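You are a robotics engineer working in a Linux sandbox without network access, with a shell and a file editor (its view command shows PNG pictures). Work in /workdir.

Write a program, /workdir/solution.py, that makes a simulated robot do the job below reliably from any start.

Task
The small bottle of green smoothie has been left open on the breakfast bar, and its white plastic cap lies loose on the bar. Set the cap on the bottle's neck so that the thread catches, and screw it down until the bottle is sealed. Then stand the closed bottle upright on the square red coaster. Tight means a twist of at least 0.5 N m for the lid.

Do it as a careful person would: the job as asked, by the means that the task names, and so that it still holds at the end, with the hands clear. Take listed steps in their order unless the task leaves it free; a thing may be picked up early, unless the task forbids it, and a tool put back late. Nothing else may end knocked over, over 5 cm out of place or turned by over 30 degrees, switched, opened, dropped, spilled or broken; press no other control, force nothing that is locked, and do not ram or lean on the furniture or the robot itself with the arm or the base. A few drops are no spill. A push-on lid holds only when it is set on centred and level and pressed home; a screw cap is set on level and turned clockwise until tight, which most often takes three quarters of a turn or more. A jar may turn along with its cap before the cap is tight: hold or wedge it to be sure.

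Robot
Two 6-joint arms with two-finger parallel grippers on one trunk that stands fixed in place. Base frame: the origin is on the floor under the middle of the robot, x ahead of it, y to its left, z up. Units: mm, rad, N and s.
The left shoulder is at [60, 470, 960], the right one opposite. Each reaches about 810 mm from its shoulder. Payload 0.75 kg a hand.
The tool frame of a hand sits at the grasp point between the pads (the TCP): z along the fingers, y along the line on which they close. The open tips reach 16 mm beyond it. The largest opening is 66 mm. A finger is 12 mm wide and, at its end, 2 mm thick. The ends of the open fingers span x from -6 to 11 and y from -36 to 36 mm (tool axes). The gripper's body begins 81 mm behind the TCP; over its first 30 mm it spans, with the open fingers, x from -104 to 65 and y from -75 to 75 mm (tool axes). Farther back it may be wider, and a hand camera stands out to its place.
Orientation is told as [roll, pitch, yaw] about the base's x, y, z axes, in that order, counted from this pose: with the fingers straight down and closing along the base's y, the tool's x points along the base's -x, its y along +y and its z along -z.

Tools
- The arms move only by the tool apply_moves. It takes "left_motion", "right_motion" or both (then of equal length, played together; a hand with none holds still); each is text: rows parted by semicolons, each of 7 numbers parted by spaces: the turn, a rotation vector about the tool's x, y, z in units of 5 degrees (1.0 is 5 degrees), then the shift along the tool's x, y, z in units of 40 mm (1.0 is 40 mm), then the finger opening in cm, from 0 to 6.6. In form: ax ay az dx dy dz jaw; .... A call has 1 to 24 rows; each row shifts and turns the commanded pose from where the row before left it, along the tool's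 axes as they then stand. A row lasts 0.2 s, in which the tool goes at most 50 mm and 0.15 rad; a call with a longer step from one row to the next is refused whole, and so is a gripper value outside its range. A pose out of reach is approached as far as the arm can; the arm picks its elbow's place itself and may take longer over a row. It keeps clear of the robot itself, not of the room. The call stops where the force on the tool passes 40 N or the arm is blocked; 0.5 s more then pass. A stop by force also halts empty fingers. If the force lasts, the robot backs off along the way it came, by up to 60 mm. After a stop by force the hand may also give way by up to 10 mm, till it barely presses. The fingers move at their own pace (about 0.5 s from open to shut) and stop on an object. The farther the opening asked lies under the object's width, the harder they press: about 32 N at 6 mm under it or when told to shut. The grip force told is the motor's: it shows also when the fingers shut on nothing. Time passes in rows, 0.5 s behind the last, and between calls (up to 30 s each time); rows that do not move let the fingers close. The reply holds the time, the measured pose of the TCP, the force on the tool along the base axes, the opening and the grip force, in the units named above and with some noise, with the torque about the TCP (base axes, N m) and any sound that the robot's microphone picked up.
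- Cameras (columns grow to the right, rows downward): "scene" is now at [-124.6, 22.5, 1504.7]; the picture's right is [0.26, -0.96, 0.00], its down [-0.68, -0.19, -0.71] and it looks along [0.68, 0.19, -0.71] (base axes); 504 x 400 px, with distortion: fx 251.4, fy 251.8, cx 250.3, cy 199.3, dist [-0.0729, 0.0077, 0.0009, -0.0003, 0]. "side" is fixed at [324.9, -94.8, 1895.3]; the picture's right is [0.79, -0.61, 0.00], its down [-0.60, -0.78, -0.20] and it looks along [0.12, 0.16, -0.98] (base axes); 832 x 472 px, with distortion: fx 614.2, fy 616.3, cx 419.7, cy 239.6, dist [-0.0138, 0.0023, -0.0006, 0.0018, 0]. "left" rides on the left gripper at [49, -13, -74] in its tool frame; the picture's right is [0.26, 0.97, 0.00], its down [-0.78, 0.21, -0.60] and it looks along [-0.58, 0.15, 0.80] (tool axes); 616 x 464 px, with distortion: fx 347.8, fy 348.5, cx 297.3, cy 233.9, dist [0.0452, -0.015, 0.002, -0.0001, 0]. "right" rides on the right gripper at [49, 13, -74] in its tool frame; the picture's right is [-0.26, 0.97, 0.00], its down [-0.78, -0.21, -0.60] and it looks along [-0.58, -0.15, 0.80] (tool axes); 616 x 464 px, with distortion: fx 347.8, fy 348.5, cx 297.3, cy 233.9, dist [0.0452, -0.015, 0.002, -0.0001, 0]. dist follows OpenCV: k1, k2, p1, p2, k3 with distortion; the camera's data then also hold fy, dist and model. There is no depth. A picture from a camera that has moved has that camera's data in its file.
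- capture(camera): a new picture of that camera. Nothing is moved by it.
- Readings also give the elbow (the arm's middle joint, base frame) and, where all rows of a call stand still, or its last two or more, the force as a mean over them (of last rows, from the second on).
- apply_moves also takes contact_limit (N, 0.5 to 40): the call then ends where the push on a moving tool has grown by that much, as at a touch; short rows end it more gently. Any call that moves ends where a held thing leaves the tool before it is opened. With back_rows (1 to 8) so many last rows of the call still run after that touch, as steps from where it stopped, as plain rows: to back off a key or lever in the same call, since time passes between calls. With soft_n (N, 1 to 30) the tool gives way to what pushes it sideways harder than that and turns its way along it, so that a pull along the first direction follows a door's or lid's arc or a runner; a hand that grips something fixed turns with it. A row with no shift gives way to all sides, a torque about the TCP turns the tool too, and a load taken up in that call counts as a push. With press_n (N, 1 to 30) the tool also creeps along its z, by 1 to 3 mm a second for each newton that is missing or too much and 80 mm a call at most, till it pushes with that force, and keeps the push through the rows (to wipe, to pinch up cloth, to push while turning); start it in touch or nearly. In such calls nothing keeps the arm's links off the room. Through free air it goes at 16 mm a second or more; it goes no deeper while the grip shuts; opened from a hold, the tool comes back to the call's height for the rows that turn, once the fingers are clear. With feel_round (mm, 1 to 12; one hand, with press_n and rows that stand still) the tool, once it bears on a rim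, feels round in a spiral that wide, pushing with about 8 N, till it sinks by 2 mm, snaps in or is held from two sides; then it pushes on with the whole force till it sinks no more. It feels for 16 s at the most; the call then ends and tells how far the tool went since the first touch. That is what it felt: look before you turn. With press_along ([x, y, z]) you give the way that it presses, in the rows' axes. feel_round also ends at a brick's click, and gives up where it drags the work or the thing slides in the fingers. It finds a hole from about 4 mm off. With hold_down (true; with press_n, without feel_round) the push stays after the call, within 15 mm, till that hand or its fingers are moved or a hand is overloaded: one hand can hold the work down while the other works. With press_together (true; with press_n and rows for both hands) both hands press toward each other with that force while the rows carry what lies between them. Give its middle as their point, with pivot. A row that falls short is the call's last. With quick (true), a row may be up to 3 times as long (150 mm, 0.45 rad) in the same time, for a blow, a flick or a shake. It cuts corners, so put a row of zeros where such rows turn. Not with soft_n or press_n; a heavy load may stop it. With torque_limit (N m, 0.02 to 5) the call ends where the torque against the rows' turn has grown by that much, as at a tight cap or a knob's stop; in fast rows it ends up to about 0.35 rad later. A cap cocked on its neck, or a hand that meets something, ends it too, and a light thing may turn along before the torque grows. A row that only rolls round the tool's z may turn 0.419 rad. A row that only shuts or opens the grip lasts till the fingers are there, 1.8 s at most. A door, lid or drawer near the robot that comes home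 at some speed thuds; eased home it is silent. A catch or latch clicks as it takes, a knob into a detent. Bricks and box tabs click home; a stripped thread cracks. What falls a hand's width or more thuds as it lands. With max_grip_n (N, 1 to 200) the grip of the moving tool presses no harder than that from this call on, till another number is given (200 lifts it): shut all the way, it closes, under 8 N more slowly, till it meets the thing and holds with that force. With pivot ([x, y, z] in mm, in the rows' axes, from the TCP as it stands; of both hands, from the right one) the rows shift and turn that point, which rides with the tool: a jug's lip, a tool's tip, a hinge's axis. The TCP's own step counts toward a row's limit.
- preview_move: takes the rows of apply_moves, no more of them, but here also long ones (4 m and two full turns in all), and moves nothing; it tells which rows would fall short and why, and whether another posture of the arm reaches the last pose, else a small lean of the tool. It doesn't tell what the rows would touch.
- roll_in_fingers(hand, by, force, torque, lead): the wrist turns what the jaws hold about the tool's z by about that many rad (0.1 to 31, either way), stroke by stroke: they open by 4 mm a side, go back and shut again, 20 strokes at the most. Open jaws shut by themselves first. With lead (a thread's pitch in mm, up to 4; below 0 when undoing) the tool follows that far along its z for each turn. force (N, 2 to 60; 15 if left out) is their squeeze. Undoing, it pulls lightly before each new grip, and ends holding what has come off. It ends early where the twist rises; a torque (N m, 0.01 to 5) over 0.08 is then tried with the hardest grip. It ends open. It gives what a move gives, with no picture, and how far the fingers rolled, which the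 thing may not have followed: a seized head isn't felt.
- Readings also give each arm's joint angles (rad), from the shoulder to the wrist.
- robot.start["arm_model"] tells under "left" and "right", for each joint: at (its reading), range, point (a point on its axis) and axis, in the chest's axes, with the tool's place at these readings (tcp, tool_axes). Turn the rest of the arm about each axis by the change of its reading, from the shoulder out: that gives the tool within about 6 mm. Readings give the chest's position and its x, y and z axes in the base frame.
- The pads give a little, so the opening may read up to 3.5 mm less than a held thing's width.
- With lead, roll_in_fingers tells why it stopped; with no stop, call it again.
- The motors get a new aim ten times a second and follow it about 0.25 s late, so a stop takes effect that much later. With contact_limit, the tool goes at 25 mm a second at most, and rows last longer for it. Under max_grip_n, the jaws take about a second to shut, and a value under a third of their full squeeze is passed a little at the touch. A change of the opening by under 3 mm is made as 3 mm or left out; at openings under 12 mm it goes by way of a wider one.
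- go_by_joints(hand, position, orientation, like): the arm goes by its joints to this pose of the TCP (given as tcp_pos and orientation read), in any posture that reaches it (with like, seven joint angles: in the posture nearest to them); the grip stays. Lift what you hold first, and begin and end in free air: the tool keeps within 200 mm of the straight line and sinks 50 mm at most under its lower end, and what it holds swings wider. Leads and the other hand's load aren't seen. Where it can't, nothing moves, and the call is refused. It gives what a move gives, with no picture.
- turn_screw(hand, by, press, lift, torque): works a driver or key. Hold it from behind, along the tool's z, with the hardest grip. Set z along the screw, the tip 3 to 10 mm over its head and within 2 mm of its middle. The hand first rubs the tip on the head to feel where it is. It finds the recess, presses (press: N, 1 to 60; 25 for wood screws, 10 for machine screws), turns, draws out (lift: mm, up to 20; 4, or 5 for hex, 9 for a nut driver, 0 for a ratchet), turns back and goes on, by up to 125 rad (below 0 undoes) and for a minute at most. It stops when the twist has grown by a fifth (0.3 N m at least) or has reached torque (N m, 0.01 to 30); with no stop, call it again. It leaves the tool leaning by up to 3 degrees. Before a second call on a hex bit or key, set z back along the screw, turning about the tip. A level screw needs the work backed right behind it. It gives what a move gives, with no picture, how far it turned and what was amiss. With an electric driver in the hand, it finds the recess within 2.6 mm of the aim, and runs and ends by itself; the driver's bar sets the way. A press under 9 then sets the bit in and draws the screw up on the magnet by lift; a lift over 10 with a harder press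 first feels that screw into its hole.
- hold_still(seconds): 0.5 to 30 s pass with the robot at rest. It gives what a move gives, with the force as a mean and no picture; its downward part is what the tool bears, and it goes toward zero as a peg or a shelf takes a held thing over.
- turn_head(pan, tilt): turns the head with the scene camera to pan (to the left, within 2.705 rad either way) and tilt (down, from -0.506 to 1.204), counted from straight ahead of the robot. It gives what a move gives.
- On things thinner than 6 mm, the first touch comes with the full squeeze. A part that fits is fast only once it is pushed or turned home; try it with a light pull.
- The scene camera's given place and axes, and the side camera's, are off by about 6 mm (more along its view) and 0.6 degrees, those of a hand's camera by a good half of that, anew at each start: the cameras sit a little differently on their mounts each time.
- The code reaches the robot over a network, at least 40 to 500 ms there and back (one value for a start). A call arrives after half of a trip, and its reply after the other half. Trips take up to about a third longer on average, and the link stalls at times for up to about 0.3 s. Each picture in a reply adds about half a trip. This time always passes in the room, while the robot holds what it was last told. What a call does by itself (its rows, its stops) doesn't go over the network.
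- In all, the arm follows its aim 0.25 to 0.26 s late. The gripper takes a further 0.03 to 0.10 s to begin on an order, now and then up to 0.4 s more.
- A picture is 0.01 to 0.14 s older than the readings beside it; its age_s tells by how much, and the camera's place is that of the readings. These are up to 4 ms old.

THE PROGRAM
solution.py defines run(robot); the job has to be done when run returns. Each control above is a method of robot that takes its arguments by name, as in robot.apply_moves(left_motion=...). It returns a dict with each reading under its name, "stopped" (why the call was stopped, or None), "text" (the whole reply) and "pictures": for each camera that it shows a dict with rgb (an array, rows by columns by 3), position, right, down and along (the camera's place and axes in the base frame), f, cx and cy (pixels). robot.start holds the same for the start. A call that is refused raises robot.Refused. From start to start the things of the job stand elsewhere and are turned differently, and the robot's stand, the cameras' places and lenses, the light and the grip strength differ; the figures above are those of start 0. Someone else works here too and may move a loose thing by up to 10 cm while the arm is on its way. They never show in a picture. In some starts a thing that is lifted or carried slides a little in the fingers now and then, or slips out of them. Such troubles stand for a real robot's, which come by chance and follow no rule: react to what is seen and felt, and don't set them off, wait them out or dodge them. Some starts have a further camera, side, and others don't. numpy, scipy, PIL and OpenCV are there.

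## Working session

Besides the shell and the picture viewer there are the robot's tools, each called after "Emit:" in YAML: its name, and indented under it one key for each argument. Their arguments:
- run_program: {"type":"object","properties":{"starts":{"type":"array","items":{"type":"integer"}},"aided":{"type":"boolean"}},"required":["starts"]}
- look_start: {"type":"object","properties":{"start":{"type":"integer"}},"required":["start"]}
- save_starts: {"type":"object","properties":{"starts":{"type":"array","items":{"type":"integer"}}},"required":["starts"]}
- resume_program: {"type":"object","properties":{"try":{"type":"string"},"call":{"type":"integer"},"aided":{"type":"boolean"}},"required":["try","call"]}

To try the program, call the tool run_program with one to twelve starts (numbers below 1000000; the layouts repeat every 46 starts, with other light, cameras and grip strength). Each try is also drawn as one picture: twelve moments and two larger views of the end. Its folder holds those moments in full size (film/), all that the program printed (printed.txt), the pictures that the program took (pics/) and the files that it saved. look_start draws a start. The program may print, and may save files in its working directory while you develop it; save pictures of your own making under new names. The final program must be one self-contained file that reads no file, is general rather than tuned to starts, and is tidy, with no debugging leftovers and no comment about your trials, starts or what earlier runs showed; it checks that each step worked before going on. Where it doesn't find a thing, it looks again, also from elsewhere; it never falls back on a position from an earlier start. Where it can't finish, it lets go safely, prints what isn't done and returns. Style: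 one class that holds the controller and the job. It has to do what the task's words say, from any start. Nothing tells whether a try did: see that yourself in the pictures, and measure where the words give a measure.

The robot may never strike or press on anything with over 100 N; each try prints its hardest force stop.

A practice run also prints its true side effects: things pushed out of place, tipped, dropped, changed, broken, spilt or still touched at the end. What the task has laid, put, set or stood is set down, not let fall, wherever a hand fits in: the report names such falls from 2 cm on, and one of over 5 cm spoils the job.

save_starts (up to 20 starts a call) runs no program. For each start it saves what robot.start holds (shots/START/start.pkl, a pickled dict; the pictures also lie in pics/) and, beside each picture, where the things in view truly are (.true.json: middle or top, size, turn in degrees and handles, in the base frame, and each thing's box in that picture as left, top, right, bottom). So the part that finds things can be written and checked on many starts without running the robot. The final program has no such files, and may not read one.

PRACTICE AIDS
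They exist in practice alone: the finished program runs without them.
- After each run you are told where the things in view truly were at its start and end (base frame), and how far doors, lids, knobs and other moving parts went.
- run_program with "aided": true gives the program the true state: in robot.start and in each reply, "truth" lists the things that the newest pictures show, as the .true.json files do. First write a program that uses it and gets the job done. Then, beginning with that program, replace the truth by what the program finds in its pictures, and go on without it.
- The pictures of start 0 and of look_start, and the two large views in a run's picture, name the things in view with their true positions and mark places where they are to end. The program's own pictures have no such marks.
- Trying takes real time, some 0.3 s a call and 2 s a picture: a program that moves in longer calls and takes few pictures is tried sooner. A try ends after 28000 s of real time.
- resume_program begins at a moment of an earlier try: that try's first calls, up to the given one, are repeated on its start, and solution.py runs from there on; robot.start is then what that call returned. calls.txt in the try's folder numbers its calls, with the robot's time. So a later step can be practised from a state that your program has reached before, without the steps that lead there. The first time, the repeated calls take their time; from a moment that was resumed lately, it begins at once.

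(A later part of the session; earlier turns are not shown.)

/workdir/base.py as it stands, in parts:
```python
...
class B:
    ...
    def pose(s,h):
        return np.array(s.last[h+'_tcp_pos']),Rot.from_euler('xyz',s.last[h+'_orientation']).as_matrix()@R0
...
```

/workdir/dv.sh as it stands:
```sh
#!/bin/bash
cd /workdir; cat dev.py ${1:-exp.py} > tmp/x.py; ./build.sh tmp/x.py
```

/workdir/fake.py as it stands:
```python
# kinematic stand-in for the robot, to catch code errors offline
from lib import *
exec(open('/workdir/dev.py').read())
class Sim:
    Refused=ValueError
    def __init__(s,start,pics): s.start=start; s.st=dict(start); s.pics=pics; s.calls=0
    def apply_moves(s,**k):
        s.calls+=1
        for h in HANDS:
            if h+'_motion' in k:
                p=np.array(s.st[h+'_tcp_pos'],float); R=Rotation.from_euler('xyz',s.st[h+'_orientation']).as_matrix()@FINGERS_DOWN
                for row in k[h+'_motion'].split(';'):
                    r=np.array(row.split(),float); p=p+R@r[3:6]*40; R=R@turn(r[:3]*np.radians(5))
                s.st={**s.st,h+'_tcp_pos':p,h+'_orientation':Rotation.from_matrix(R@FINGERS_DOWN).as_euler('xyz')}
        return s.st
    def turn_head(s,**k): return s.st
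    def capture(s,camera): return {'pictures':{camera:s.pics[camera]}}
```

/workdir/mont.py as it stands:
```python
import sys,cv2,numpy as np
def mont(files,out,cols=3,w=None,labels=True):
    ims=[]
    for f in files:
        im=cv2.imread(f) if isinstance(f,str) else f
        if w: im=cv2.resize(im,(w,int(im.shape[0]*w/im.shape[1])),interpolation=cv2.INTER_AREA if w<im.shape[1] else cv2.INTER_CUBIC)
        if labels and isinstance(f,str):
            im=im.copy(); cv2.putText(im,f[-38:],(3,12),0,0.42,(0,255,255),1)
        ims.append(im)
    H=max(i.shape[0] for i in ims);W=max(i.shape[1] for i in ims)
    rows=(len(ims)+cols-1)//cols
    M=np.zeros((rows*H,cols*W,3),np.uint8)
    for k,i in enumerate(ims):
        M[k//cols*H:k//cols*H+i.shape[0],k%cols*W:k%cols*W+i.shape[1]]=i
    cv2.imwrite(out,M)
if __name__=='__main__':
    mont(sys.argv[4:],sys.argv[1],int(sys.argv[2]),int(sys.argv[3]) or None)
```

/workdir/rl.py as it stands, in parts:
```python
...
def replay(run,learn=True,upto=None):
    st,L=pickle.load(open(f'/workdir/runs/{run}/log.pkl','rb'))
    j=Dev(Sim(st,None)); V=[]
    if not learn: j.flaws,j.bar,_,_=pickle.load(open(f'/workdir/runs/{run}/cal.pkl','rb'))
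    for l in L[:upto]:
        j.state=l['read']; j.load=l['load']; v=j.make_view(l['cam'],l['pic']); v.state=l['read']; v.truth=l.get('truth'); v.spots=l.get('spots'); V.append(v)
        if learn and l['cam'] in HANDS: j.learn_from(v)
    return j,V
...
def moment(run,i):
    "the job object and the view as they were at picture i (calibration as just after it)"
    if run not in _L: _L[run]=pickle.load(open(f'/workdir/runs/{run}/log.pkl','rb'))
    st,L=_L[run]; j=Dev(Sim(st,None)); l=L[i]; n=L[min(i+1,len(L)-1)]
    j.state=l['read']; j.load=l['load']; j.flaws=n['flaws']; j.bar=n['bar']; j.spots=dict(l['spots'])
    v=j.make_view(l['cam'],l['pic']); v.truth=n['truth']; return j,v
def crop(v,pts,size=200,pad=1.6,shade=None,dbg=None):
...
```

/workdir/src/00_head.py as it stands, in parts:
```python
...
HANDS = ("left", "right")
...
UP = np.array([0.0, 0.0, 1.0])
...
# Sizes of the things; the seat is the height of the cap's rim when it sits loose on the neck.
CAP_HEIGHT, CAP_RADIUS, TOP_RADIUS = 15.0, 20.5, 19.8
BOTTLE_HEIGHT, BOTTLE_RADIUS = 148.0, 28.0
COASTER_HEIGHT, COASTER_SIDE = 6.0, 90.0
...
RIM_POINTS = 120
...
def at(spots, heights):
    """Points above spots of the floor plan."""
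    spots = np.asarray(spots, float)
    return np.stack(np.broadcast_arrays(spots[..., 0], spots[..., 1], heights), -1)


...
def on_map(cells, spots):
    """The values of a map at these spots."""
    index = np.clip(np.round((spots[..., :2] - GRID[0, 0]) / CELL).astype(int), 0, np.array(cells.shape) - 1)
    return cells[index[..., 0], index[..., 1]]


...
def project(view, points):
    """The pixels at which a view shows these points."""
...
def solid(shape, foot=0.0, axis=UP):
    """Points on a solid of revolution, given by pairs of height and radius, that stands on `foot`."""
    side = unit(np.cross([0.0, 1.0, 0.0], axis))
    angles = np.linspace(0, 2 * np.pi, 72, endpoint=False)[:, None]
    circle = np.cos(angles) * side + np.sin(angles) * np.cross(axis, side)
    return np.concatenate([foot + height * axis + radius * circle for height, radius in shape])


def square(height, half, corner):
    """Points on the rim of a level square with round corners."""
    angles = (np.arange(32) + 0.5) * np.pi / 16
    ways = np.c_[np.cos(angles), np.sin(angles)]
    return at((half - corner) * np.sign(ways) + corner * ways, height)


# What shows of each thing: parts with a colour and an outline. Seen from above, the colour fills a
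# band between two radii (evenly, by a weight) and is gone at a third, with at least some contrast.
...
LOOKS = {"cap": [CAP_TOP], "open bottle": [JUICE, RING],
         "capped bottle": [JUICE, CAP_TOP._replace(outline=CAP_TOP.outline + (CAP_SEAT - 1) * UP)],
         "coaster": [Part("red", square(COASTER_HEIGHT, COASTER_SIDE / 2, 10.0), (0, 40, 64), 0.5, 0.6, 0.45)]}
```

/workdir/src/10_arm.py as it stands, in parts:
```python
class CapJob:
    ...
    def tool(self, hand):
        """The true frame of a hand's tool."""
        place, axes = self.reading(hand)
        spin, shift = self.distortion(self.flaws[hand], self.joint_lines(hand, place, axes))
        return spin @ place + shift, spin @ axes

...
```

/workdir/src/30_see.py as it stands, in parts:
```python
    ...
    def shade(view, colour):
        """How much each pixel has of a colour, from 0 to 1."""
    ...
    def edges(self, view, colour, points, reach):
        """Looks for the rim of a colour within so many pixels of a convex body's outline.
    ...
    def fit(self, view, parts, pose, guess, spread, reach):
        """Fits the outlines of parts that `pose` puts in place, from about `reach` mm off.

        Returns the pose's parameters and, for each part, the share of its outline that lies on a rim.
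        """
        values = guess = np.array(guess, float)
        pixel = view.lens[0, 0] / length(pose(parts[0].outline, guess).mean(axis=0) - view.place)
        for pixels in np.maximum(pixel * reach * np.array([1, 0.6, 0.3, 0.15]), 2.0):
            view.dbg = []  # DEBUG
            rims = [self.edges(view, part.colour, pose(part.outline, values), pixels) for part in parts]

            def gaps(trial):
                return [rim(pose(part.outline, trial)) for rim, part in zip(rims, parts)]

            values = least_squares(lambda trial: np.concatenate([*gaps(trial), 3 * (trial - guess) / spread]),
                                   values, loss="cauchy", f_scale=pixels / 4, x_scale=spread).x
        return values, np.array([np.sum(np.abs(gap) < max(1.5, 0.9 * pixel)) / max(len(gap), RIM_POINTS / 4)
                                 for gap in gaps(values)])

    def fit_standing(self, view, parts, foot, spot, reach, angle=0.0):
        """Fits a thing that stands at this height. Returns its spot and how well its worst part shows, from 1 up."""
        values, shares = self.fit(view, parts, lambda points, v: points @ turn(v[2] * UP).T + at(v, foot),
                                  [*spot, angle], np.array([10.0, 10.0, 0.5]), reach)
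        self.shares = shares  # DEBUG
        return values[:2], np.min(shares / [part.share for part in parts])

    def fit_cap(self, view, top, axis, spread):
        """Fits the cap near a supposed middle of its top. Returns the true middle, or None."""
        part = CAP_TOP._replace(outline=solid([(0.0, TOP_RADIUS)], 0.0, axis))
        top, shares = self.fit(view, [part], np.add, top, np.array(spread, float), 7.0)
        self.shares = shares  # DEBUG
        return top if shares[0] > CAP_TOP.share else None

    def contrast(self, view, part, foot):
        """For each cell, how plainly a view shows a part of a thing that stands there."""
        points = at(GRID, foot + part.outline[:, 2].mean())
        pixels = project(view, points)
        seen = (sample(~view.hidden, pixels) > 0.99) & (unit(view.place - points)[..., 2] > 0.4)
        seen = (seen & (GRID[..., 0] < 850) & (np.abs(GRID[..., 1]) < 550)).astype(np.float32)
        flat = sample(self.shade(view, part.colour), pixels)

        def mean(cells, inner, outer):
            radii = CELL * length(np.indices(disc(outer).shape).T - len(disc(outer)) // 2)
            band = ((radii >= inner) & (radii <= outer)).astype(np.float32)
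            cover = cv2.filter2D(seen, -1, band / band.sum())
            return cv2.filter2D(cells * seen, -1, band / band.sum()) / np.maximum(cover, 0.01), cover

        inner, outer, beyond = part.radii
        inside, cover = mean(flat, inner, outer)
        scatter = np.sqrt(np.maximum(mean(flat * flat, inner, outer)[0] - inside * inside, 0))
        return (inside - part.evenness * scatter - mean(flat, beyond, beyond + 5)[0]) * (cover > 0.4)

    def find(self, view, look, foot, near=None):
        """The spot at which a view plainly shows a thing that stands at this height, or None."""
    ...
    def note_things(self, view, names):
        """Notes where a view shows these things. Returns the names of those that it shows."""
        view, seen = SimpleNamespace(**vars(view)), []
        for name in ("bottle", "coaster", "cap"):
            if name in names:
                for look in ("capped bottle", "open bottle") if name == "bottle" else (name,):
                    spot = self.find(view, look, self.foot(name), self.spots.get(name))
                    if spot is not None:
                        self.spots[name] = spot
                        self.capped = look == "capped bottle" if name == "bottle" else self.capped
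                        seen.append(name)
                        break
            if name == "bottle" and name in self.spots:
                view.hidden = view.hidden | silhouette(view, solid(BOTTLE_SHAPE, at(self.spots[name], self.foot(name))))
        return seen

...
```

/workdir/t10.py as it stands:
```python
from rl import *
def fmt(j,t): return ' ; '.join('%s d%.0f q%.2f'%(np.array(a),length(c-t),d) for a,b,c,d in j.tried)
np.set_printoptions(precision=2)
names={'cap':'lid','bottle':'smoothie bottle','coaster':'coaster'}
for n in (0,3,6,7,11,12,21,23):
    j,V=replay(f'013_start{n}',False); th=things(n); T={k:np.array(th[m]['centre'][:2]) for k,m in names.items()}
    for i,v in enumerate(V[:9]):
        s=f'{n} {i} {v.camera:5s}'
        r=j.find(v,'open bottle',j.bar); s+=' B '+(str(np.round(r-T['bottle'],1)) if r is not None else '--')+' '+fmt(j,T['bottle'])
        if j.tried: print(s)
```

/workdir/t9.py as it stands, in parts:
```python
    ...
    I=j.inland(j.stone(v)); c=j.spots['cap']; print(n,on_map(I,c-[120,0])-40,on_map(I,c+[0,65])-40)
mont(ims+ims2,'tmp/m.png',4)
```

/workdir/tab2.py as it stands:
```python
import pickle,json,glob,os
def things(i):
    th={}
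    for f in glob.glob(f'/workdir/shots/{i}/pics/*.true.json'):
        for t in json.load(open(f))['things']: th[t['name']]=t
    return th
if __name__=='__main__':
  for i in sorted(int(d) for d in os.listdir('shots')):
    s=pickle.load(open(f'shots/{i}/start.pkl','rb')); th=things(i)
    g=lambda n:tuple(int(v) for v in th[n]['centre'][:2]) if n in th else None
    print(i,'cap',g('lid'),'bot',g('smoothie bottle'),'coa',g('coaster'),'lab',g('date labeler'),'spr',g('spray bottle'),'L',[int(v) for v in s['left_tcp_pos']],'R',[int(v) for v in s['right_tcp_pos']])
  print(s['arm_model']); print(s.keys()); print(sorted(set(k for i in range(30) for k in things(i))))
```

Emit:
run_program:
  starts: [0]
  aided: true

```text
start 0: the program ran to its end; ended at 194 s after 95 calls; force stops 0; side effects: smoothie bottle/cap is still touched; picture: runs/015_start0/film.png
truly, at the start (base frame, mm): smoothie bottle middle [438.0, -52.0, 989.0], turned -144.0 degrees; coaster middle [653.0, 87.0, 918.0], turned -14.0 degrees; spray bottle trigger middle [452.0, -382.0, 1140.0], turned to -0.0 degrees (shut 0.0, open 20.0); lid middle [480.0, 110.0, 922.0], turned 180.0 degrees; print button middle [505.0, -177.0, 951.0], slid to -0.0 (shut 0.0, open 2.0); spray bottle middle [420.0, -400.0, 1050.0], turned -150.0 degrees; date labeler middle [540.0, -203.0, 940.0], turned 180.0 degrees; disposer button middle [560.0, -340.0, 928.0], slid to -0.0 (shut 0.0, open 5.0)
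truly, at the end (base frame, mm): smoothie bottle middle [353.0, 179.0, 989.0], turned -144.0 degrees; coaster middle [653.0, 87.0, 918.0], turned -14.0 degrees; lid middle [352.0, 180.0, 1097.0], turned -165.0 degrees; spray bottle trigger middle [452.0, -382.0, 1140.0], turned to -0.0 degrees (shut 0.0, open 20.0); spray bottle middle [420.0, -400.0, 1050.0], turned -150.0 degrees; dish brush middle [480.0, -650.0, 935.0], turned -100.0 degrees; print button middle [505.0, -177.0, 951.0], slid to -0.0 (shut 0.0, open 2.0)
truly, parts that move: spray bottle trigger turns from 0 (shut) to 20 (open) degrees: -0 at the start, -0 to -0 on the way, -0 at the end; print button slides from 0 (shut) to 2 (open) mm: -0 at the start, -0 to -0 on the way, -0 at the end; disposer button slides from 0 (shut) to 5 (open) mm: -0 at the start, -0 to -0 on the way, -0 at the end; filter faucet lever turns from 0 (shut) to 50 (open) degrees: -0 at the start, -0 to -0 on the way, -0 at the end; kitchen scale tare button slides from 0 (shut) to 2 (open) mm: -0 at the start, -0 to -0 on the way, -0 at the end
c71 p15 144s SETBACK the bottle isn't seen at its place
c95 p21 194s SETBACK the neck isn't under the cap
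```

```bash
cd /workdir; tail -n +19 runs/015_start0/say.txt
```

```text
c23 p9 54s carry [355. 180.] room=18 hand=left take=-22 put=-22
c24 p9 70s travel left lack 0 [ 350.   74. 1181.] err [-12.  -6.   2.]
c25 p10 70s note left bottle [437.63 -51.5 ]  err [-0.37  0.5 ]
c26 p10 75s travel left lack 0 [364. -21. 985.] err [-3. -3.  2.]
c29 p10 79s settle left True 3 [ 0.13 -0.28  0.95] [-0.3 -0.1  0.1] [-0.9, 5.3, -6.1]
c30 p11 79s side [ 5.57 -3.43] 1.16
c34 p11 85s settle left True 2 [0.26 0.52 0.43] [-0.   0.  -0.2] [-6.2, 14.5, 1.0]
c35 p12 85s side [ 6.65 -2.77] 1.32
c40 p12 92s settle left True 1 [ 0.46  1.24 -0.07] [0.1 0.  0.2] [-9.7, 17.8, 2.2]
c41 p12 94s grip left 0.00 53.20 31.80 [438.15 -51.71 984.68]
c44 p12 98s settle left True 3 [-1.89 -0.6  -1.13] [-0.1 -0.1 -0.2] [7.4, -16.7, -7.8]
c57 p12 119s settle left True 1 [-0.47  0.38 -0.28] [ 0.1 -0.1 -0. ] [10.0, -11.7, -9.0]
c58 p12 121s settle left True 1 [ 0.19 -0.15  0.75] [-0.1  0.2  0.1] [0.7, -1.1, 6.0]
c59 p12 122s grip left 6.60 66.00 0.10 [354.33 180.41 983.63]
c65 p12 131s settle left True 1 [-0.32  0.48  0.26] [-0.3 -0.2  0.2] [6.5, -11.2, -6.2]
c66 p12 135s travel left lack 1 [ 319.  210. 1142.] err [ 2. -1. -3.]
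c67 p13 135s note left bottle NOT SEEN  
c68 p13 139s travel left lack 0 [ 318.  190. 1126.] err [ 1. -2. -2.]
c69 p14 139s note left bottle NOT SEEN  
c70 p14 144s travel left lack 0 [ 344.  228. 1127.] err [0. 1. 0.]
c71 p15 144s note left bottle NOT SEEN  
c71 p15 144s SETBACK the bottle isn't seen at its place
c72 p15 150s travel left lack 0 [ 220.  540. 1160.] err [-2.  2. -2.]
c73 p16 150s note scene bottle [355.19 174.86]  err [ 2.19 -4.14]
c73 p16 150s note scene coaster [648.82  85.21]  err [-4.18 -1.79]
c73 p16 150s note scene cap [479.62 108.2 ]  err [-0.38 -1.8 ]
c73 p16 150s map shift [11.59 -9.6   0.  ] bar 915.9
c73 p16 150s cap room=24 hand=left lean=15 take=-60 put=-45
c74 p16 157s travel left lack 0 [ 309.  217. 1117.] err [-4. -5.  2.]
c75 p17 157s note left bottle NOT SEEN  
c76 p17 160s travel left lack 0 [ 291.  193. 1130.] err [-3. -2.  1.]
c77 p18 160s note left bottle [355.44 179.15]  err [2.44 0.15]
c78 p18 165s travel left lack 0 [ 413.  220. 1140.] err [ 1.  1. -2.]
c79 p19 165s note left cap [481.59 110.41]  err [1.59 0.41]
c80 p19 170s travel left lack 0 [481. 112. 976.] err [-1. -3. -0.]
c81 p19 171s settle left True 1 [ 0.89 -0.72 -0.46] [ 0.   0.  -0.1] [15.7, -11.6, 2.0]
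c82 p20 171s over cap [ 1.28 -2.18 -2.69] [1.]
c86 p20 178s settle left True 1 [ 0.81  0.27 -0.04] [0.3 0.  0.1] [4.5, -2.8, 6.9]
c87 p20 181s grip left 0.00 39.70 15.50 [481.51 108.42 932.05]
c88 p20 183s grip left 0.00 39.70 15.30 [481.51 108.52 932.05]
c91 p20 187s settle left True 1 [ 0.21  0.25 -0.  ] [0.1 0.2 0.2] [4.9, -4.8, -4.9]
c92 p20 191s travel left lack 0 [ 355.  180. 1115.] err [0. 2. 5.]
c94 p20 194s settle left True 2 [ 0.08  1.17 -0.09] [ 0.2  0.1 -0.1] [-12.2, 10.2, -10.8]
c95 p21 194s in hand [0.29 0.   4.7 ] [-0.92 -0.35  4.6 ] [0.65]
c95 p21 194s neck [0.35 0.48] [0.38 0.85]
c95 p21 194s SETBACK the neck isn't under the cap
```

```bash
cd /workdir; cat > t12.py <<'EOF'
from rl import *
ims=[]
for i in (13,14,15,17,18,21):
    j,v=moment('015_start0',i); r=j.find(v,'open bottle',j.bar,j.spots['bottle']); print(i,r,j.tried,[on_map(j.contrast(v,p,j.bar),j.spots['bottle']) for p in LOOKS['open bottle']])
    print(j.fit_standing(v,LOOKS['open bottle'],j.bar,j.spots['bottle'],6.),j.shares,v.place)
    ims.append(crop(v,None,616,dbg=v.dbg)[76:540])
mont(ims,'tmp/m.png',3)
EOF
python3 t12.py
```

```text
13 None [([np.float32(0.53740174), np.float32(0.16307594)], 0, array([355.3 , 179.85]), np.float64(0.7543859649122807)), ([np.float32(0.53024685), np.float32(0.07971502)], 0, array([346.5 , 197.64]), np.float64(0.3951890034364261))] [np.float32(0.53740174), np.float32(0.16307595)]
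(array([355.29, 179.54]), np.float64(0.5555555555555556)) [0.33 0.85] [ 253.86  245.33 1198.33]
14 None [([np.float32(0.565035), np.float32(0.17836031)], 0, array([354.92, 179.18]), np.float64(0.9298245614035088))] [np.float32(0.565035), np.float32(0.17836031)]
(array([354.98, 179.  ]), np.float64(1.0069444444444444)) [0.6  0.76] [ 246.11  190.75 1188.5 ]
15 None [([np.float32(0.47394368), np.float32(0.1510596)], 0, array([355.82, 180.86]), np.float64(1.0))] [np.float32(0.47394368), np.float32(0.1510596)]
(array([355.81, 180.81]), np.float64(1.0069444444444444)) [0.6  0.86] [ 312.67  301.72 1184.72]
17 None [([np.float32(0.5231162), np.float32(0.15004179)], 0, array([355.6 , 180.02]), np.float64(0.7368421052631579))] [np.float32(0.4839449), np.float32(0.013539195)]
(array([355.64, 180.02]), np.float64(0.7092198581560284)) [0.43 0.82] [ 237.51  252.76 1177.8 ]
18 [355.44 179.15] [([np.float32(0.53988516), np.float32(0.12857872)], 0, array([355.44, 179.15]), np.float64(1.0701754385964912))] [np.float32(0.5364435), np.float32(0.043834895)]
(array([355.43, 179.03]), np.float64(1.0526315789473684)) [0.63 0.72] [ 209.23  197.17 1188.84]
21 None [([np.float32(0.5659854), np.float32(0.16687709)], 0, array([355.91, 179.55]), np.float64(0.593607305936073))] [np.float32(0.5659854), np.float32(0.16687709)]
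(array([355.86, 179.52]), np.float64(0.6164383561643836)) [0.37 0.59] [ 292.61  221.43 1169.45]
```

View /workdir/tmp/m.png

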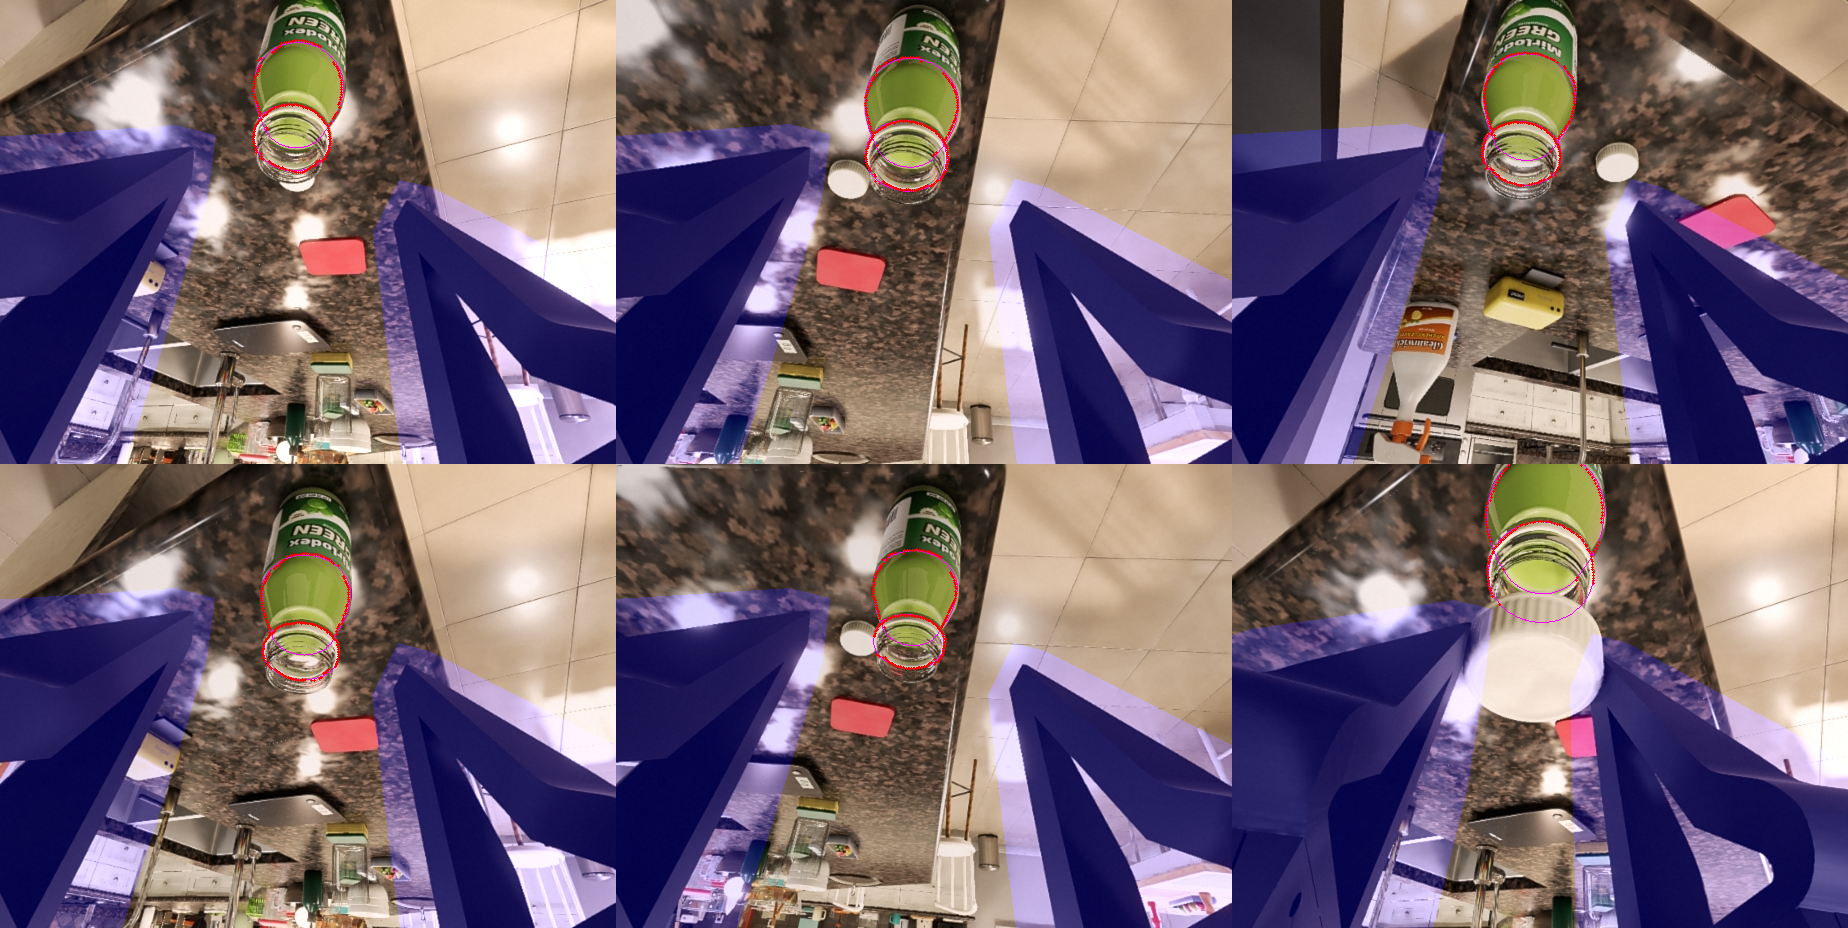

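```bash
cd /workdir; cat > t12.py <<'EOF'
from rl import *
ims=[]
for i in (13,21):
    j,v=moment('015_start0',i); sp,q=j.fit_standing(v,LOOKS['open bottle'],j.bar,j.spots['bottle'],6.)
    b=solid([(84,28),(148,20)],at(sp,j.bar))
    ims+=[crop(v,b,460,1.15),crop(v,b,460,1.15,j.shade(v,'lime'),v.dbg[0]),crop(v,b,460,1.15,j.shade(v,'white'),v.dbg[1])]
j,v=moment('015_start0',20); top=j.fit_cap(v,at(j.spots['cap'],j.bar+15),UP,(8,8,1.5)); b=solid([(0,21),(-15,21)],top)
ims.insert(3,crop(v,b,460,1.3,dbg=v.dbg))
j,v=moment('015_start0',21); p,R=j.tool('left'); top=j.fit_cap(v,p+R@[.29,0,4.7],UP,(4,4,1.5)); b=solid([(0,21),(-15,21)],top)
ims.append(crop(v,b,460,1.3,dbg=v.dbg))
mont(ims,'tmp/m.png',4)
EOF
python3 t12.py
```

```text
(no output)
```

View /workdir/tmp/m.png

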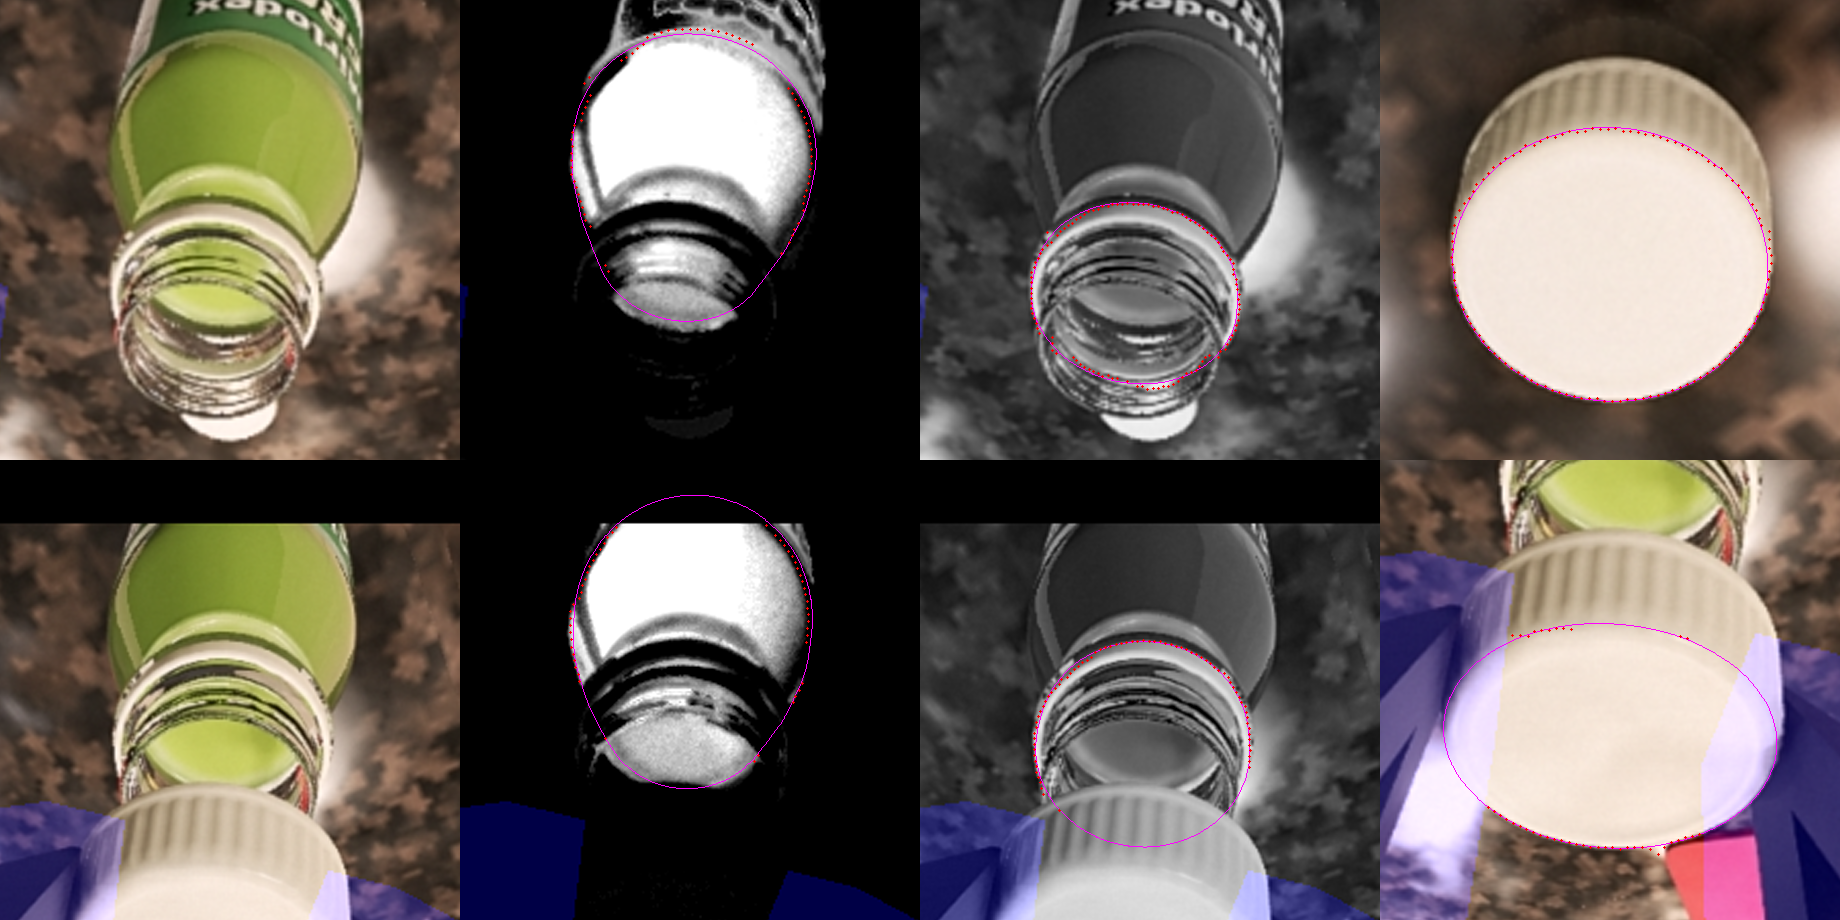

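```bash
cd /workdir; python3 -c "
from tab2 import things
t=things(0); print(t['lid'],t['smoothie bottle'])"
cat > t13.py <<'EOF'
from rl import *
ims=[]
for n in (0,3,6,7,11,12,21,23):
    j,V=replay(f'013_start{n}',False)
    for h in HANDS:
        vs=[v for v in V if v.camera==h]; v=vs[0]; j.state=v.state
        p,R=j.tool(h); mx=np.max([w.rgb for w in vs],0); w=SimpleNamespace(**vars(v)); w.rgb=np.clip(mx*2,0,255); w.hidden=w.hidden&False
        for s in (1,-1):
            c=p+R@[6,33*s,14]; 
            im=crop(w,c+np.array([[-9,0,0],[9,0,0],[0,9,0],[0,-9,0]])@R.T,230,1.6)
            px=project(v,c+np.array([[-9,0,0],[9,0,0],[0,9,0],[0,-9,0]])@R.T); cc=(px.max(0)+px.min(0))/2; k=230/(1.6*np.ptp(px,axis=0).max())
            for q in ((8.5,33*s,16),(-6,33*s,16),(8.5,36*s,16)):
                cv2.circle(im,tuple(np.round((project(v,p+R@np.array(q))-cc)*k+115).astype(int)),2,(0,0,255),-1)
            cv2.putText(im,'%d %s %s'%(n,h[0],j.flaws[h][9:12].round(0)),(3,14),0,0.5,(0,255,255),1); ims.append(im)
mont(ims,'tmp/m.png',8)
EOF
python3 t13.py
```

```text
{'name': 'lid', 'centre': [480.0, 110.0, 922.0], 'size': [41.0, 41.0, 15.0], 'yaw': 180.0, 'tilt': 0, 'foot_top_z': [915.0, 930.0], 'box': [262, 218, 296, 252]} {'name': 'smoothie bottle', 'centre': [438.0, -52.0, 989.0], 'size': [56.0, 56.0, 148.0], 'yaw': -144.0, 'tilt': 0, 'foot_top_z': [915.0, 1063.0]}
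```

View /workdir/tmp/m.png

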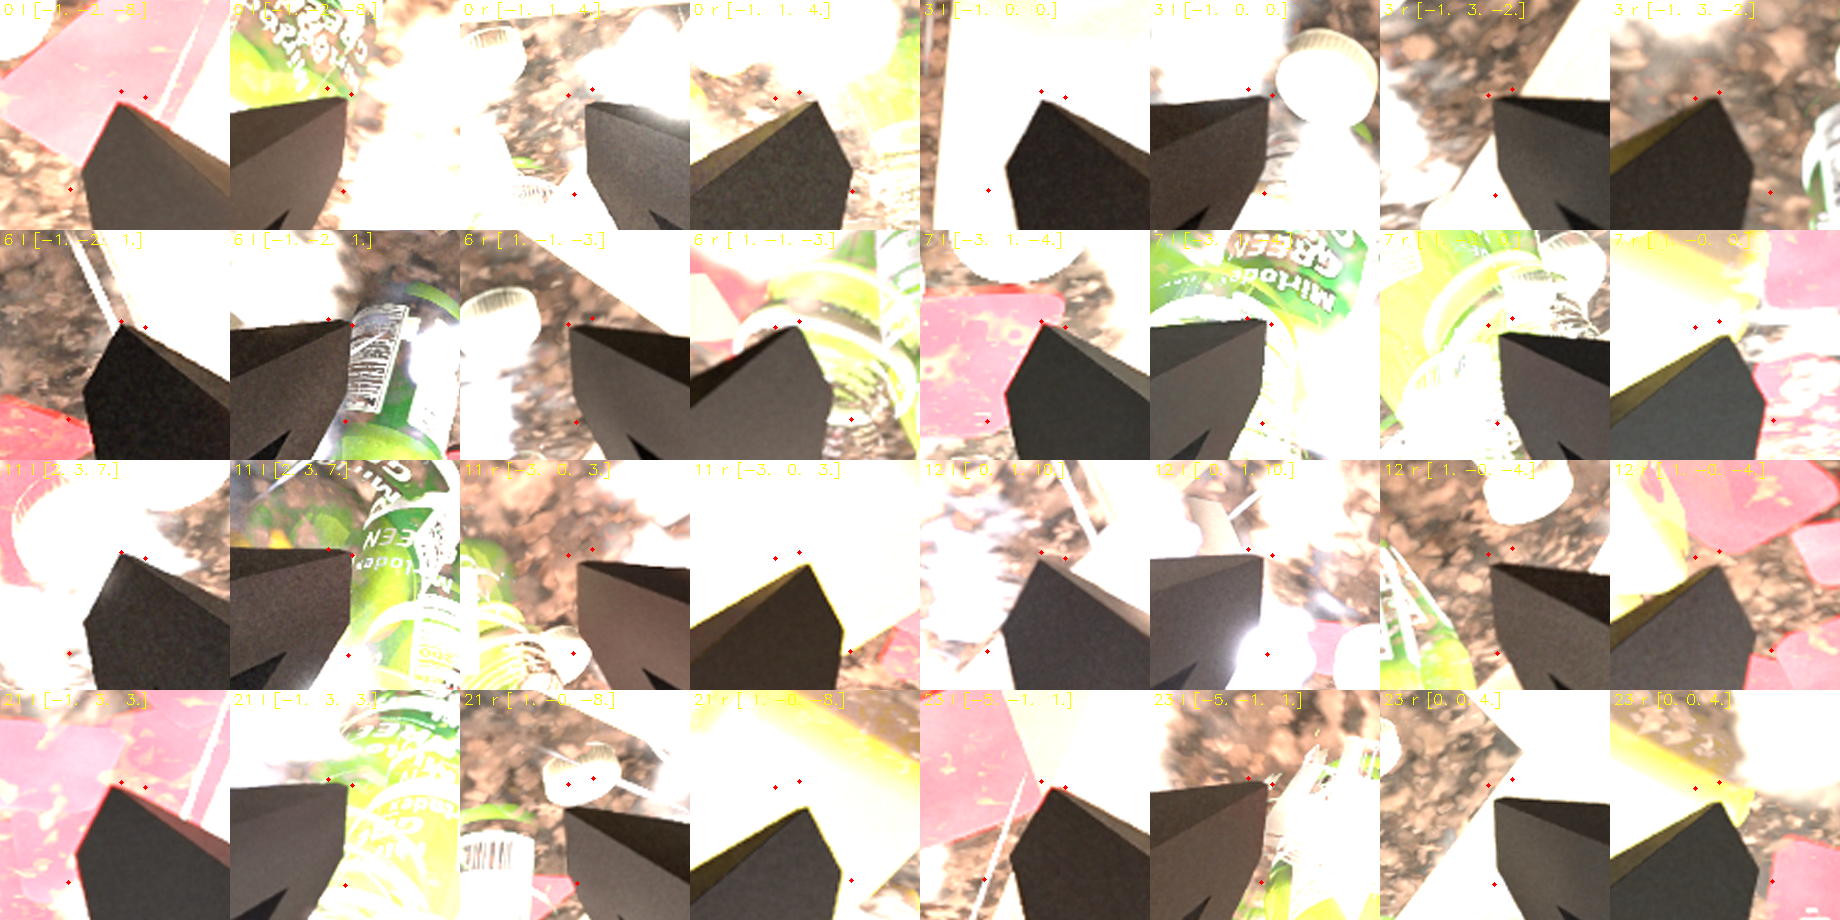

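```bash
cd /workdir; python3 - <<'EOF'
p='/workdir/src/00_head.py'; s=open(p).read()
a=s.index('# What shows of each thing'); b=s.index('LOOKS = ')
s=s[:a]+'''# What shows of each thing: parts with a colour and an outline, of which some share has to lie within
# some mm of that colour's rim. Seen from above, the colour fills a band between two radii (evenly,
# by a weight) and is gone at a third, with at least some contrast.
Part = namedtuple("Part", "colour outline share within radii evenness contrast")
CAP_TOP = Part("white", solid([(CAP_HEIGHT, TOP_RADIUS)]), 0.6, 0.9, (0, 15, 23), 3.0, 0.42)
JUICE = Part("lime", solid([(84, 27.0), (92, 26.0), (102, 23.2), (110, 20.2), (117, 17.5)]),
             0.6, 2.2, (0, 20, 34), 0.0, 0.3)
RING = Part("white", solid([(130.5, 20.0), (134.5, 20.0)]), 0.5, 0.9, (17, 21, 25), 0.3, 0.07)
'''+s[b:]
s=s.replace('square(COASTER_HEIGHT, COASTER_SIDE / 2, 10.0), (0, 40, 64), 0.5, 0.6, 0.45)]}','square(COASTER_HEIGHT, COASTER_SIDE / 2, 10.0), 0.45, 2.0, (0, 40, 64), 0.5, 0.6)]}')
s=s.replace('15.0, 20.5, 19.8','15.0, 20.5, 19.5')
open(p,'w').write(s)
p='/workdir/src/30_see.py'; s=open(p).read()
a=s.index('        for pixels in np.maximum(pixel * reach'); b=s.index('    def fit_standing')
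s=s[:a]+'''        allowed = [max(1.5, pixel * part.within) for part in parts]
        for stage in reach * np.array([1, 0.6, 0.3, 0.15]):
            view.dbg = []  # DEBUG
            rims = [self.edges(view, part.colour, pose(part.outline, values), max(2, pixel * max(stage, 1.5 * part.within)))
                    for part in parts]

            def gaps(trial):
                return [rim(pose(part.outline, trial)) / scale for rim, part, scale in zip(rims, parts, allowed)]

            values = least_squares(lambda trial: np.concatenate([*gaps(trial), 1.5 * (trial - guess) / spread]),
                                   values, loss="cauchy", f_scale=max(stage / 4, 0.4), x_scale=spread).x
        return values, np.array([np.sum(np.abs(gap) < 1) / max(len(gap), RIM_POINTS / 4) for gap in gaps(values)])

'''+s[b:]
a=s.index('        part = CAP_TOP._replace(outline=solid([(0.0'); b=s.index('    def contrast')
s=s[:a]+'''        parts = [CAP_TOP._replace(outline=solid(shape, 0.0, axis))
                 for shape in ([(0, TOP_RADIUS)], [(0, TOP_RADIUS), (-1.5, CAP_RADIUS), (-CAP_HEIGHT, CAP_RADIUS)])]
        top, shares = self.fit(view, parts, np.add, top, np.array(spread, float), 7.0)
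        self.shares = shares  # DEBUG
        return top if shares.mean() > 0.55 else None

'''+s[b:]
open(p,'w').write(s)
EOF
cat > t12.py <<'EOF'
from rl import *
ims=[]
for i in (10,13,14,15,17,18,21):
    j,v=moment('015_start0',i); r=j.find(v,'open bottle',j.bar,j.spots['bottle']); print(i,r,j.shares)
j,v=moment('015_start0',20); top=j.fit_cap(v,at(j.spots['cap'],j.bar+15),UP,(8,8,1.5)); b=solid([(0,21),(-15,21)],top); print(top-at(j.spots['cap'],j.bar+15),j.shares)
ims.insert(3,crop(v,b,460,1.3,dbg=v.dbg))
j,v=moment('015_start0',21); p,R=j.tool('left'); top=j.fit_cap(v,p+R@[.29,0,4.7],UP,(4,4,1.5)); b=solid([(0,21),(-15,21)],top); print((top-p)@R,j.shares)
ims.append(crop(v,b,460,1.3,dbg=v.dbg))
mont(ims,'tmp/m.png',2)
EOF
python3 t12.py; python3 t10.py | grep -c "B \["; python3 t10.py | grep scene; ./dv.sh
```

```text
10 [437.8  -51.72] [0.77 0.61]
13 [355.52 179.51] [0.25 0.41]
14 [355.04 179.46] [0.75 0.85]
15 [355.56 180.57] [0.77 0.87]
17 [355.73 180.04] [0.72 0.77]
18 [355.72 179.58] [0.79 0.81]
21 [355.85 179.54] [0.72 0.53]
[ 0.94 -1.77 -2.1 ] [0.97 1.  ]
[-0.54 -0.22  3.77] [0.66 0.97]
34
0 0 scene B [-9.5  8.3] [0.54 0.25] d13 q1.67 ; [0.81 0.1 ] d27 q1.00
3 0 scene B [6.2 5.3] [0.63 0.06] d8 q1.42 ; [0.71 0.08] d14 q1.08
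6 0 scene B [ 1.9 -1.6] [0.61 0.08] d3 q1.25 ; [0.24 0.09] d124 q0.33
7 0 scene B [-10.8  -1.8] [0.53 0.26] d11 q1.67
11 0 scene B [-3.9  1.8] [0.6  0.21] d4 q1.67 ; [0.8  0.08] d20 q0.96
12 0 scene B [-12.1  -0.3] [0.65 0.12] d12 q1.67 ; [0.74 0.11] d29 q1.42
21 0 scene B [ 0.9 -6.6] [0.54 0.24] d7 q1.67 ; [0.8  0.11] d18 q1.00
23 0 scene B [ 9.6 -0.3] [0.63 0.15] d10 q1.57 ; [0.85 0.1 ] d7 q1.23
```

View /workdir/tmp/m.png

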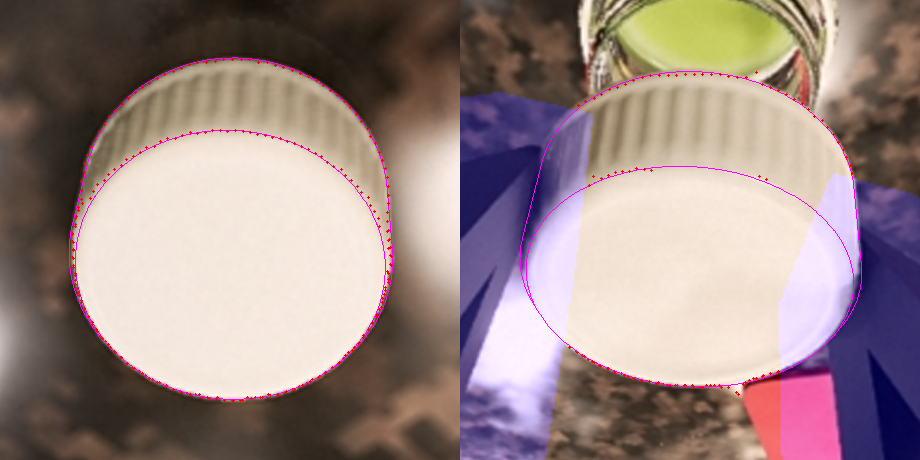

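Emit:
run_program:
  starts: [0]
  aided: true

```text
start 0: the program ran to its end; ended at 272 s after 143 calls; force stops 0; side effects: smoothie bottle is still touched; picture: runs/016_start0/film.png
truly, at the start (base frame, mm): smoothie bottle middle [438.0, -52.0, 989.0], turned -144.0 degrees; coaster middle [653.0, 87.0, 918.0], turned -14.0 degrees; spray bottle trigger middle [452.0, -382.0, 1140.0], turned to -0.0 degrees (shut 0.0, open 20.0); lid middle [480.0, 110.0, 922.0], turned 180.0 degrees; print button middle [505.0, -177.0, 951.0], slid to -0.0 (shut 0.0, open 2.0); spray bottle middle [420.0, -400.0, 1050.0], turned -150.0 degrees; date labeler middle [540.0, -203.0, 940.0], turned 180.0 degrees; disposer button middle [560.0, -340.0, 928.0], slid to -0.0 (shut 0.0, open 5.0)
truly, at the end (base frame, mm): smoothie bottle middle [352.0, 164.0, 989.0], turned -144.0 degrees; coaster middle [653.0, 87.0, 918.0], turned -14.0 degrees; lid middle [352.0, 164.0, 1062.0], turned -173.0 degrees; print button middle [505.0, -177.0, 951.0], slid to -0.0 (shut 0.0, open 2.0); date labeler middle [540.0, -203.0, 940.0], turned 180.0 degrees
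truly, parts that move: spray bottle trigger turns from 0 (shut) to 20 (open) degrees: -0 at the start, -0 to -0 on the way, -0 at the end; print button slides from 0 (shut) to 2 (open) mm: -0 at the start, -0 to -0 on the way, -0 at the end; disposer button slides from 0 (shut) to 5 (open) mm: -0 at the start, -0 to -0 on the way, -0 at the end; filter faucet lever turns from 0 (shut) to 50 (open) degrees: -0 at the start, -0 to -0 on the way, -0 at the end; kitchen scale tare button slides from 0 (shut) to 2 (open) mm: -0 at the start, -0 to -0 on the way, -0 at the end
c113 p22 213s SETBACK the bottle isn't seen at its place
c143 p31 271s SETBACK the bottle isn't seen at its place
```

```bash
cd /workdir; tail -n +33 runs/016_start0/say.txt | cut -c1-150
```

```text
c63 p12 124s settle left True 1 [-0.46 -0.55 -0.15] [ 0.   0.1 -0.1] [4.3, -12.6, -7.0]
c64 p12 128s travel left lack 0 [ 312.  209. 1132.] err [ 1. -0. -5.]
c65 p13 128s note left bottle [353.84 162.96]  err [ 1.84 -0.04]
c65 p13 128s cap room=22 hand=left lean=15 take=-53 put=-45
c66 p13 131s travel left lack 0 [ 310.  206. 1113.] err [ 0.  0. -0.]
c67 p14 131s note left bottle [353.72 162.71]  err [ 1.72 -0.29]
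c68 p14 135s travel left lack 0 [ 396.  207. 1126.] err [ 2.  1. -1.]
c69 p15 135s note left cap [480.55 108.59]  err [ 0.55 -1.41]
c70 p15 140s travel left lack 0 [480. 110. 976.] err [-1. -3. -3.]
c72 p15 143s settle left True 2 [ 0.04  0.79 -1.43] [0.1 0.1 0.1] [20.3, -15.8, 3.1]
c73 p16 143s over cap [ 1.41 -1.57 -2.11] [0.99 0.88]
c77 p16 150s settle left True 1 [-0.16 -0.13  1.03] [-0.1  0.2  0. ] [3.7, -3.8, 7.6]
c78 p16 153s grip left 0.00 39.30 15.90 [479.6  107.88 933.27]
c79 p16 154s grip left 0.00 39.20 16.00 [479.6  107.88 933.27]
c82 p16 159s settle left True 1 [-0.45 -0.16 -1.05] [-0.  -0.   0.3] [-2.0, 0.6, -10.1]
c83 p16 163s travel left lack 1 [ 352.  164. 1115.] err [-1.  2.  6.]
c85 p16 166s settle left True 2 [-0.73 -0.05  0.25] [0.1 0.3 0.1] [-10.9, 12.7, -10.9]
c86 p17 166s in hand [-0.78  0.    5.32] [-1.53 -0.11  5.11] [0.6  0.94]
c86 p17 166s neck [ 0.31 -0.56] [0.65 0.72]
c88 p17 170s settle left True 2 [ 0.59 -0.05 -0.43] [-0.2 -0.  -0.2] [1.2, -2.1, 7.0]
c89 p18 170s in hand [-1.53 -0.11  5.11] [-1.26 -0.    4.71] [0.58 0.89]
c89 p18 170s neck [ 0.1  -0.45] [0.76 0.87]
c95 p18 180s settle left True 6 [ 0.01 -0.44  0.53] [0.  0.1 0.1] [0.2, 1.4, -9.6]
c96 p18 181s lower 9 [-0.91  0.38  1.57]
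c97 p18 182s lower 4 [ 1.02 -0.56  2.51]
c98 p18 184s lower 0 [-0.2  -0.37 -1.63]
c99 p18 185s lower -2 [-1.07  0.35  0.05]
c100 p18 186s grip left 6.60 66.00 0.00 [ 350.29  165.08 1068.23]
c104 p18 193s settle left True 1 [ 0.67 -0.16 -0.27] [0.1 0.3 0.3] [-10.5, 11.6, -11.5]
c105 p18 194s travel left lack 0 [ 324.  194. 1122.] err [-1.  1.  2.]
c106 p19 194s note left bottle [353.73 162.03] capped err [ 1.73 -0.97]
c106 p19 194s turn room=11 hand=left hold=45 start=90
c107 p19 200s travel left lack 0 [ 220.  540. 1160.] err [-1.  5. -2.]
c108 p19 205s travel right lack 0 [ 295.   28. 1148.] err [-10.   5.   4.]
c109 p20 205s note right bottle NOT SEEN capped 
c110 p20 209s travel right lack 0 [ 299.  -27. 1182.] err [-4.  1.  0.]
c111 p21 209s note right bottle NOT SEEN capped 
c112 p21 213s travel right lack 0 [ 226.  -10. 1197.] err [-2.  0.  0.]
c113 p22 213s note right bottle NOT SEEN capped 
c113 p22 213s SETBACK the bottle isn't seen at its place
c114 p22 220s travel right lack 0 [ 220. -540. 1160.] err [-0. -1. -4.]
c115 p23 220s note scene bottle [353.54 158.49] capped err [ 1.54 -4.51]
c115 p23 220s note scene coaster [648.95  84.  ] capped err [-4.05 -3.  ]
c115 p23 220s map shift [ 11.95 -10.66   0.  ] bar 915.7
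c115 p23 220s turn room=11 hand=left hold=45 start=90
c116 p23 227s travel right lack 0 [ 257.  -56. 1217.] err [-7.  1.  3.]
c117 p24 227s note right bottle NOT SEEN capped 
c118 p24 231s travel right lack 0 [ 263.  -24. 1210.] err [-3. -2.  2.]
c119 p25 231s note right bottle NOT SEEN capped 
c120 p25 234s travel right lack 0 [ 210.  -42. 1173.] err [-1.  4.  0.]
c121 p26 234s note right bottle [352.45 160.37] capped err [ 0.45 -2.63]
c122 p26 239s travel right lack 0 [296. 104. 984.] err [ 2. -1. -3.]
c126 p26 244s settle right True 4 [ 0.4   0.12 -0.92] [-0.2 -0.1  0.3] [2.2, 1.8, -7.5]
c127 p27 244s side [2.78 2.2 ] 1.60
c130 p27 249s settle right True 1 [-0.32  0.14 -0.07] [ 0.2 -0.1 -0.3] [-4.6, -15.4, 2.2]
c131 p28 249s side [2.33 1.8 ] 1.51
c136 p28 257s settle right True 1 [-0.13 -0.55  0.03] [ 0.3  0.2 -0. ] [-6.4, -17.4, 2.1]
c137 p28 259s grip right 0.00 54.00 31.90 [352.7  160.23 984.13]
c138 p28 262s travel left lack 0 [ 300.  216. 1184.] err [-7. -6.  3.]
c139 p29 262s note left bottle NOT SEEN capped 
c140 p29 266s travel left lack 0 [ 245.  189. 1119.] err [-5. -2.  2.]
c141 p30 266s note left bottle NOT SEEN capped 
c142 p30 271s travel left lack 0 [ 337.  238. 1167.] err [ 3.  3. -1.]
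c143 p31 271s note left bottle NOT SEEN capped 
c143 p31 271s SETBACK the bottle isn't seen at its place
```

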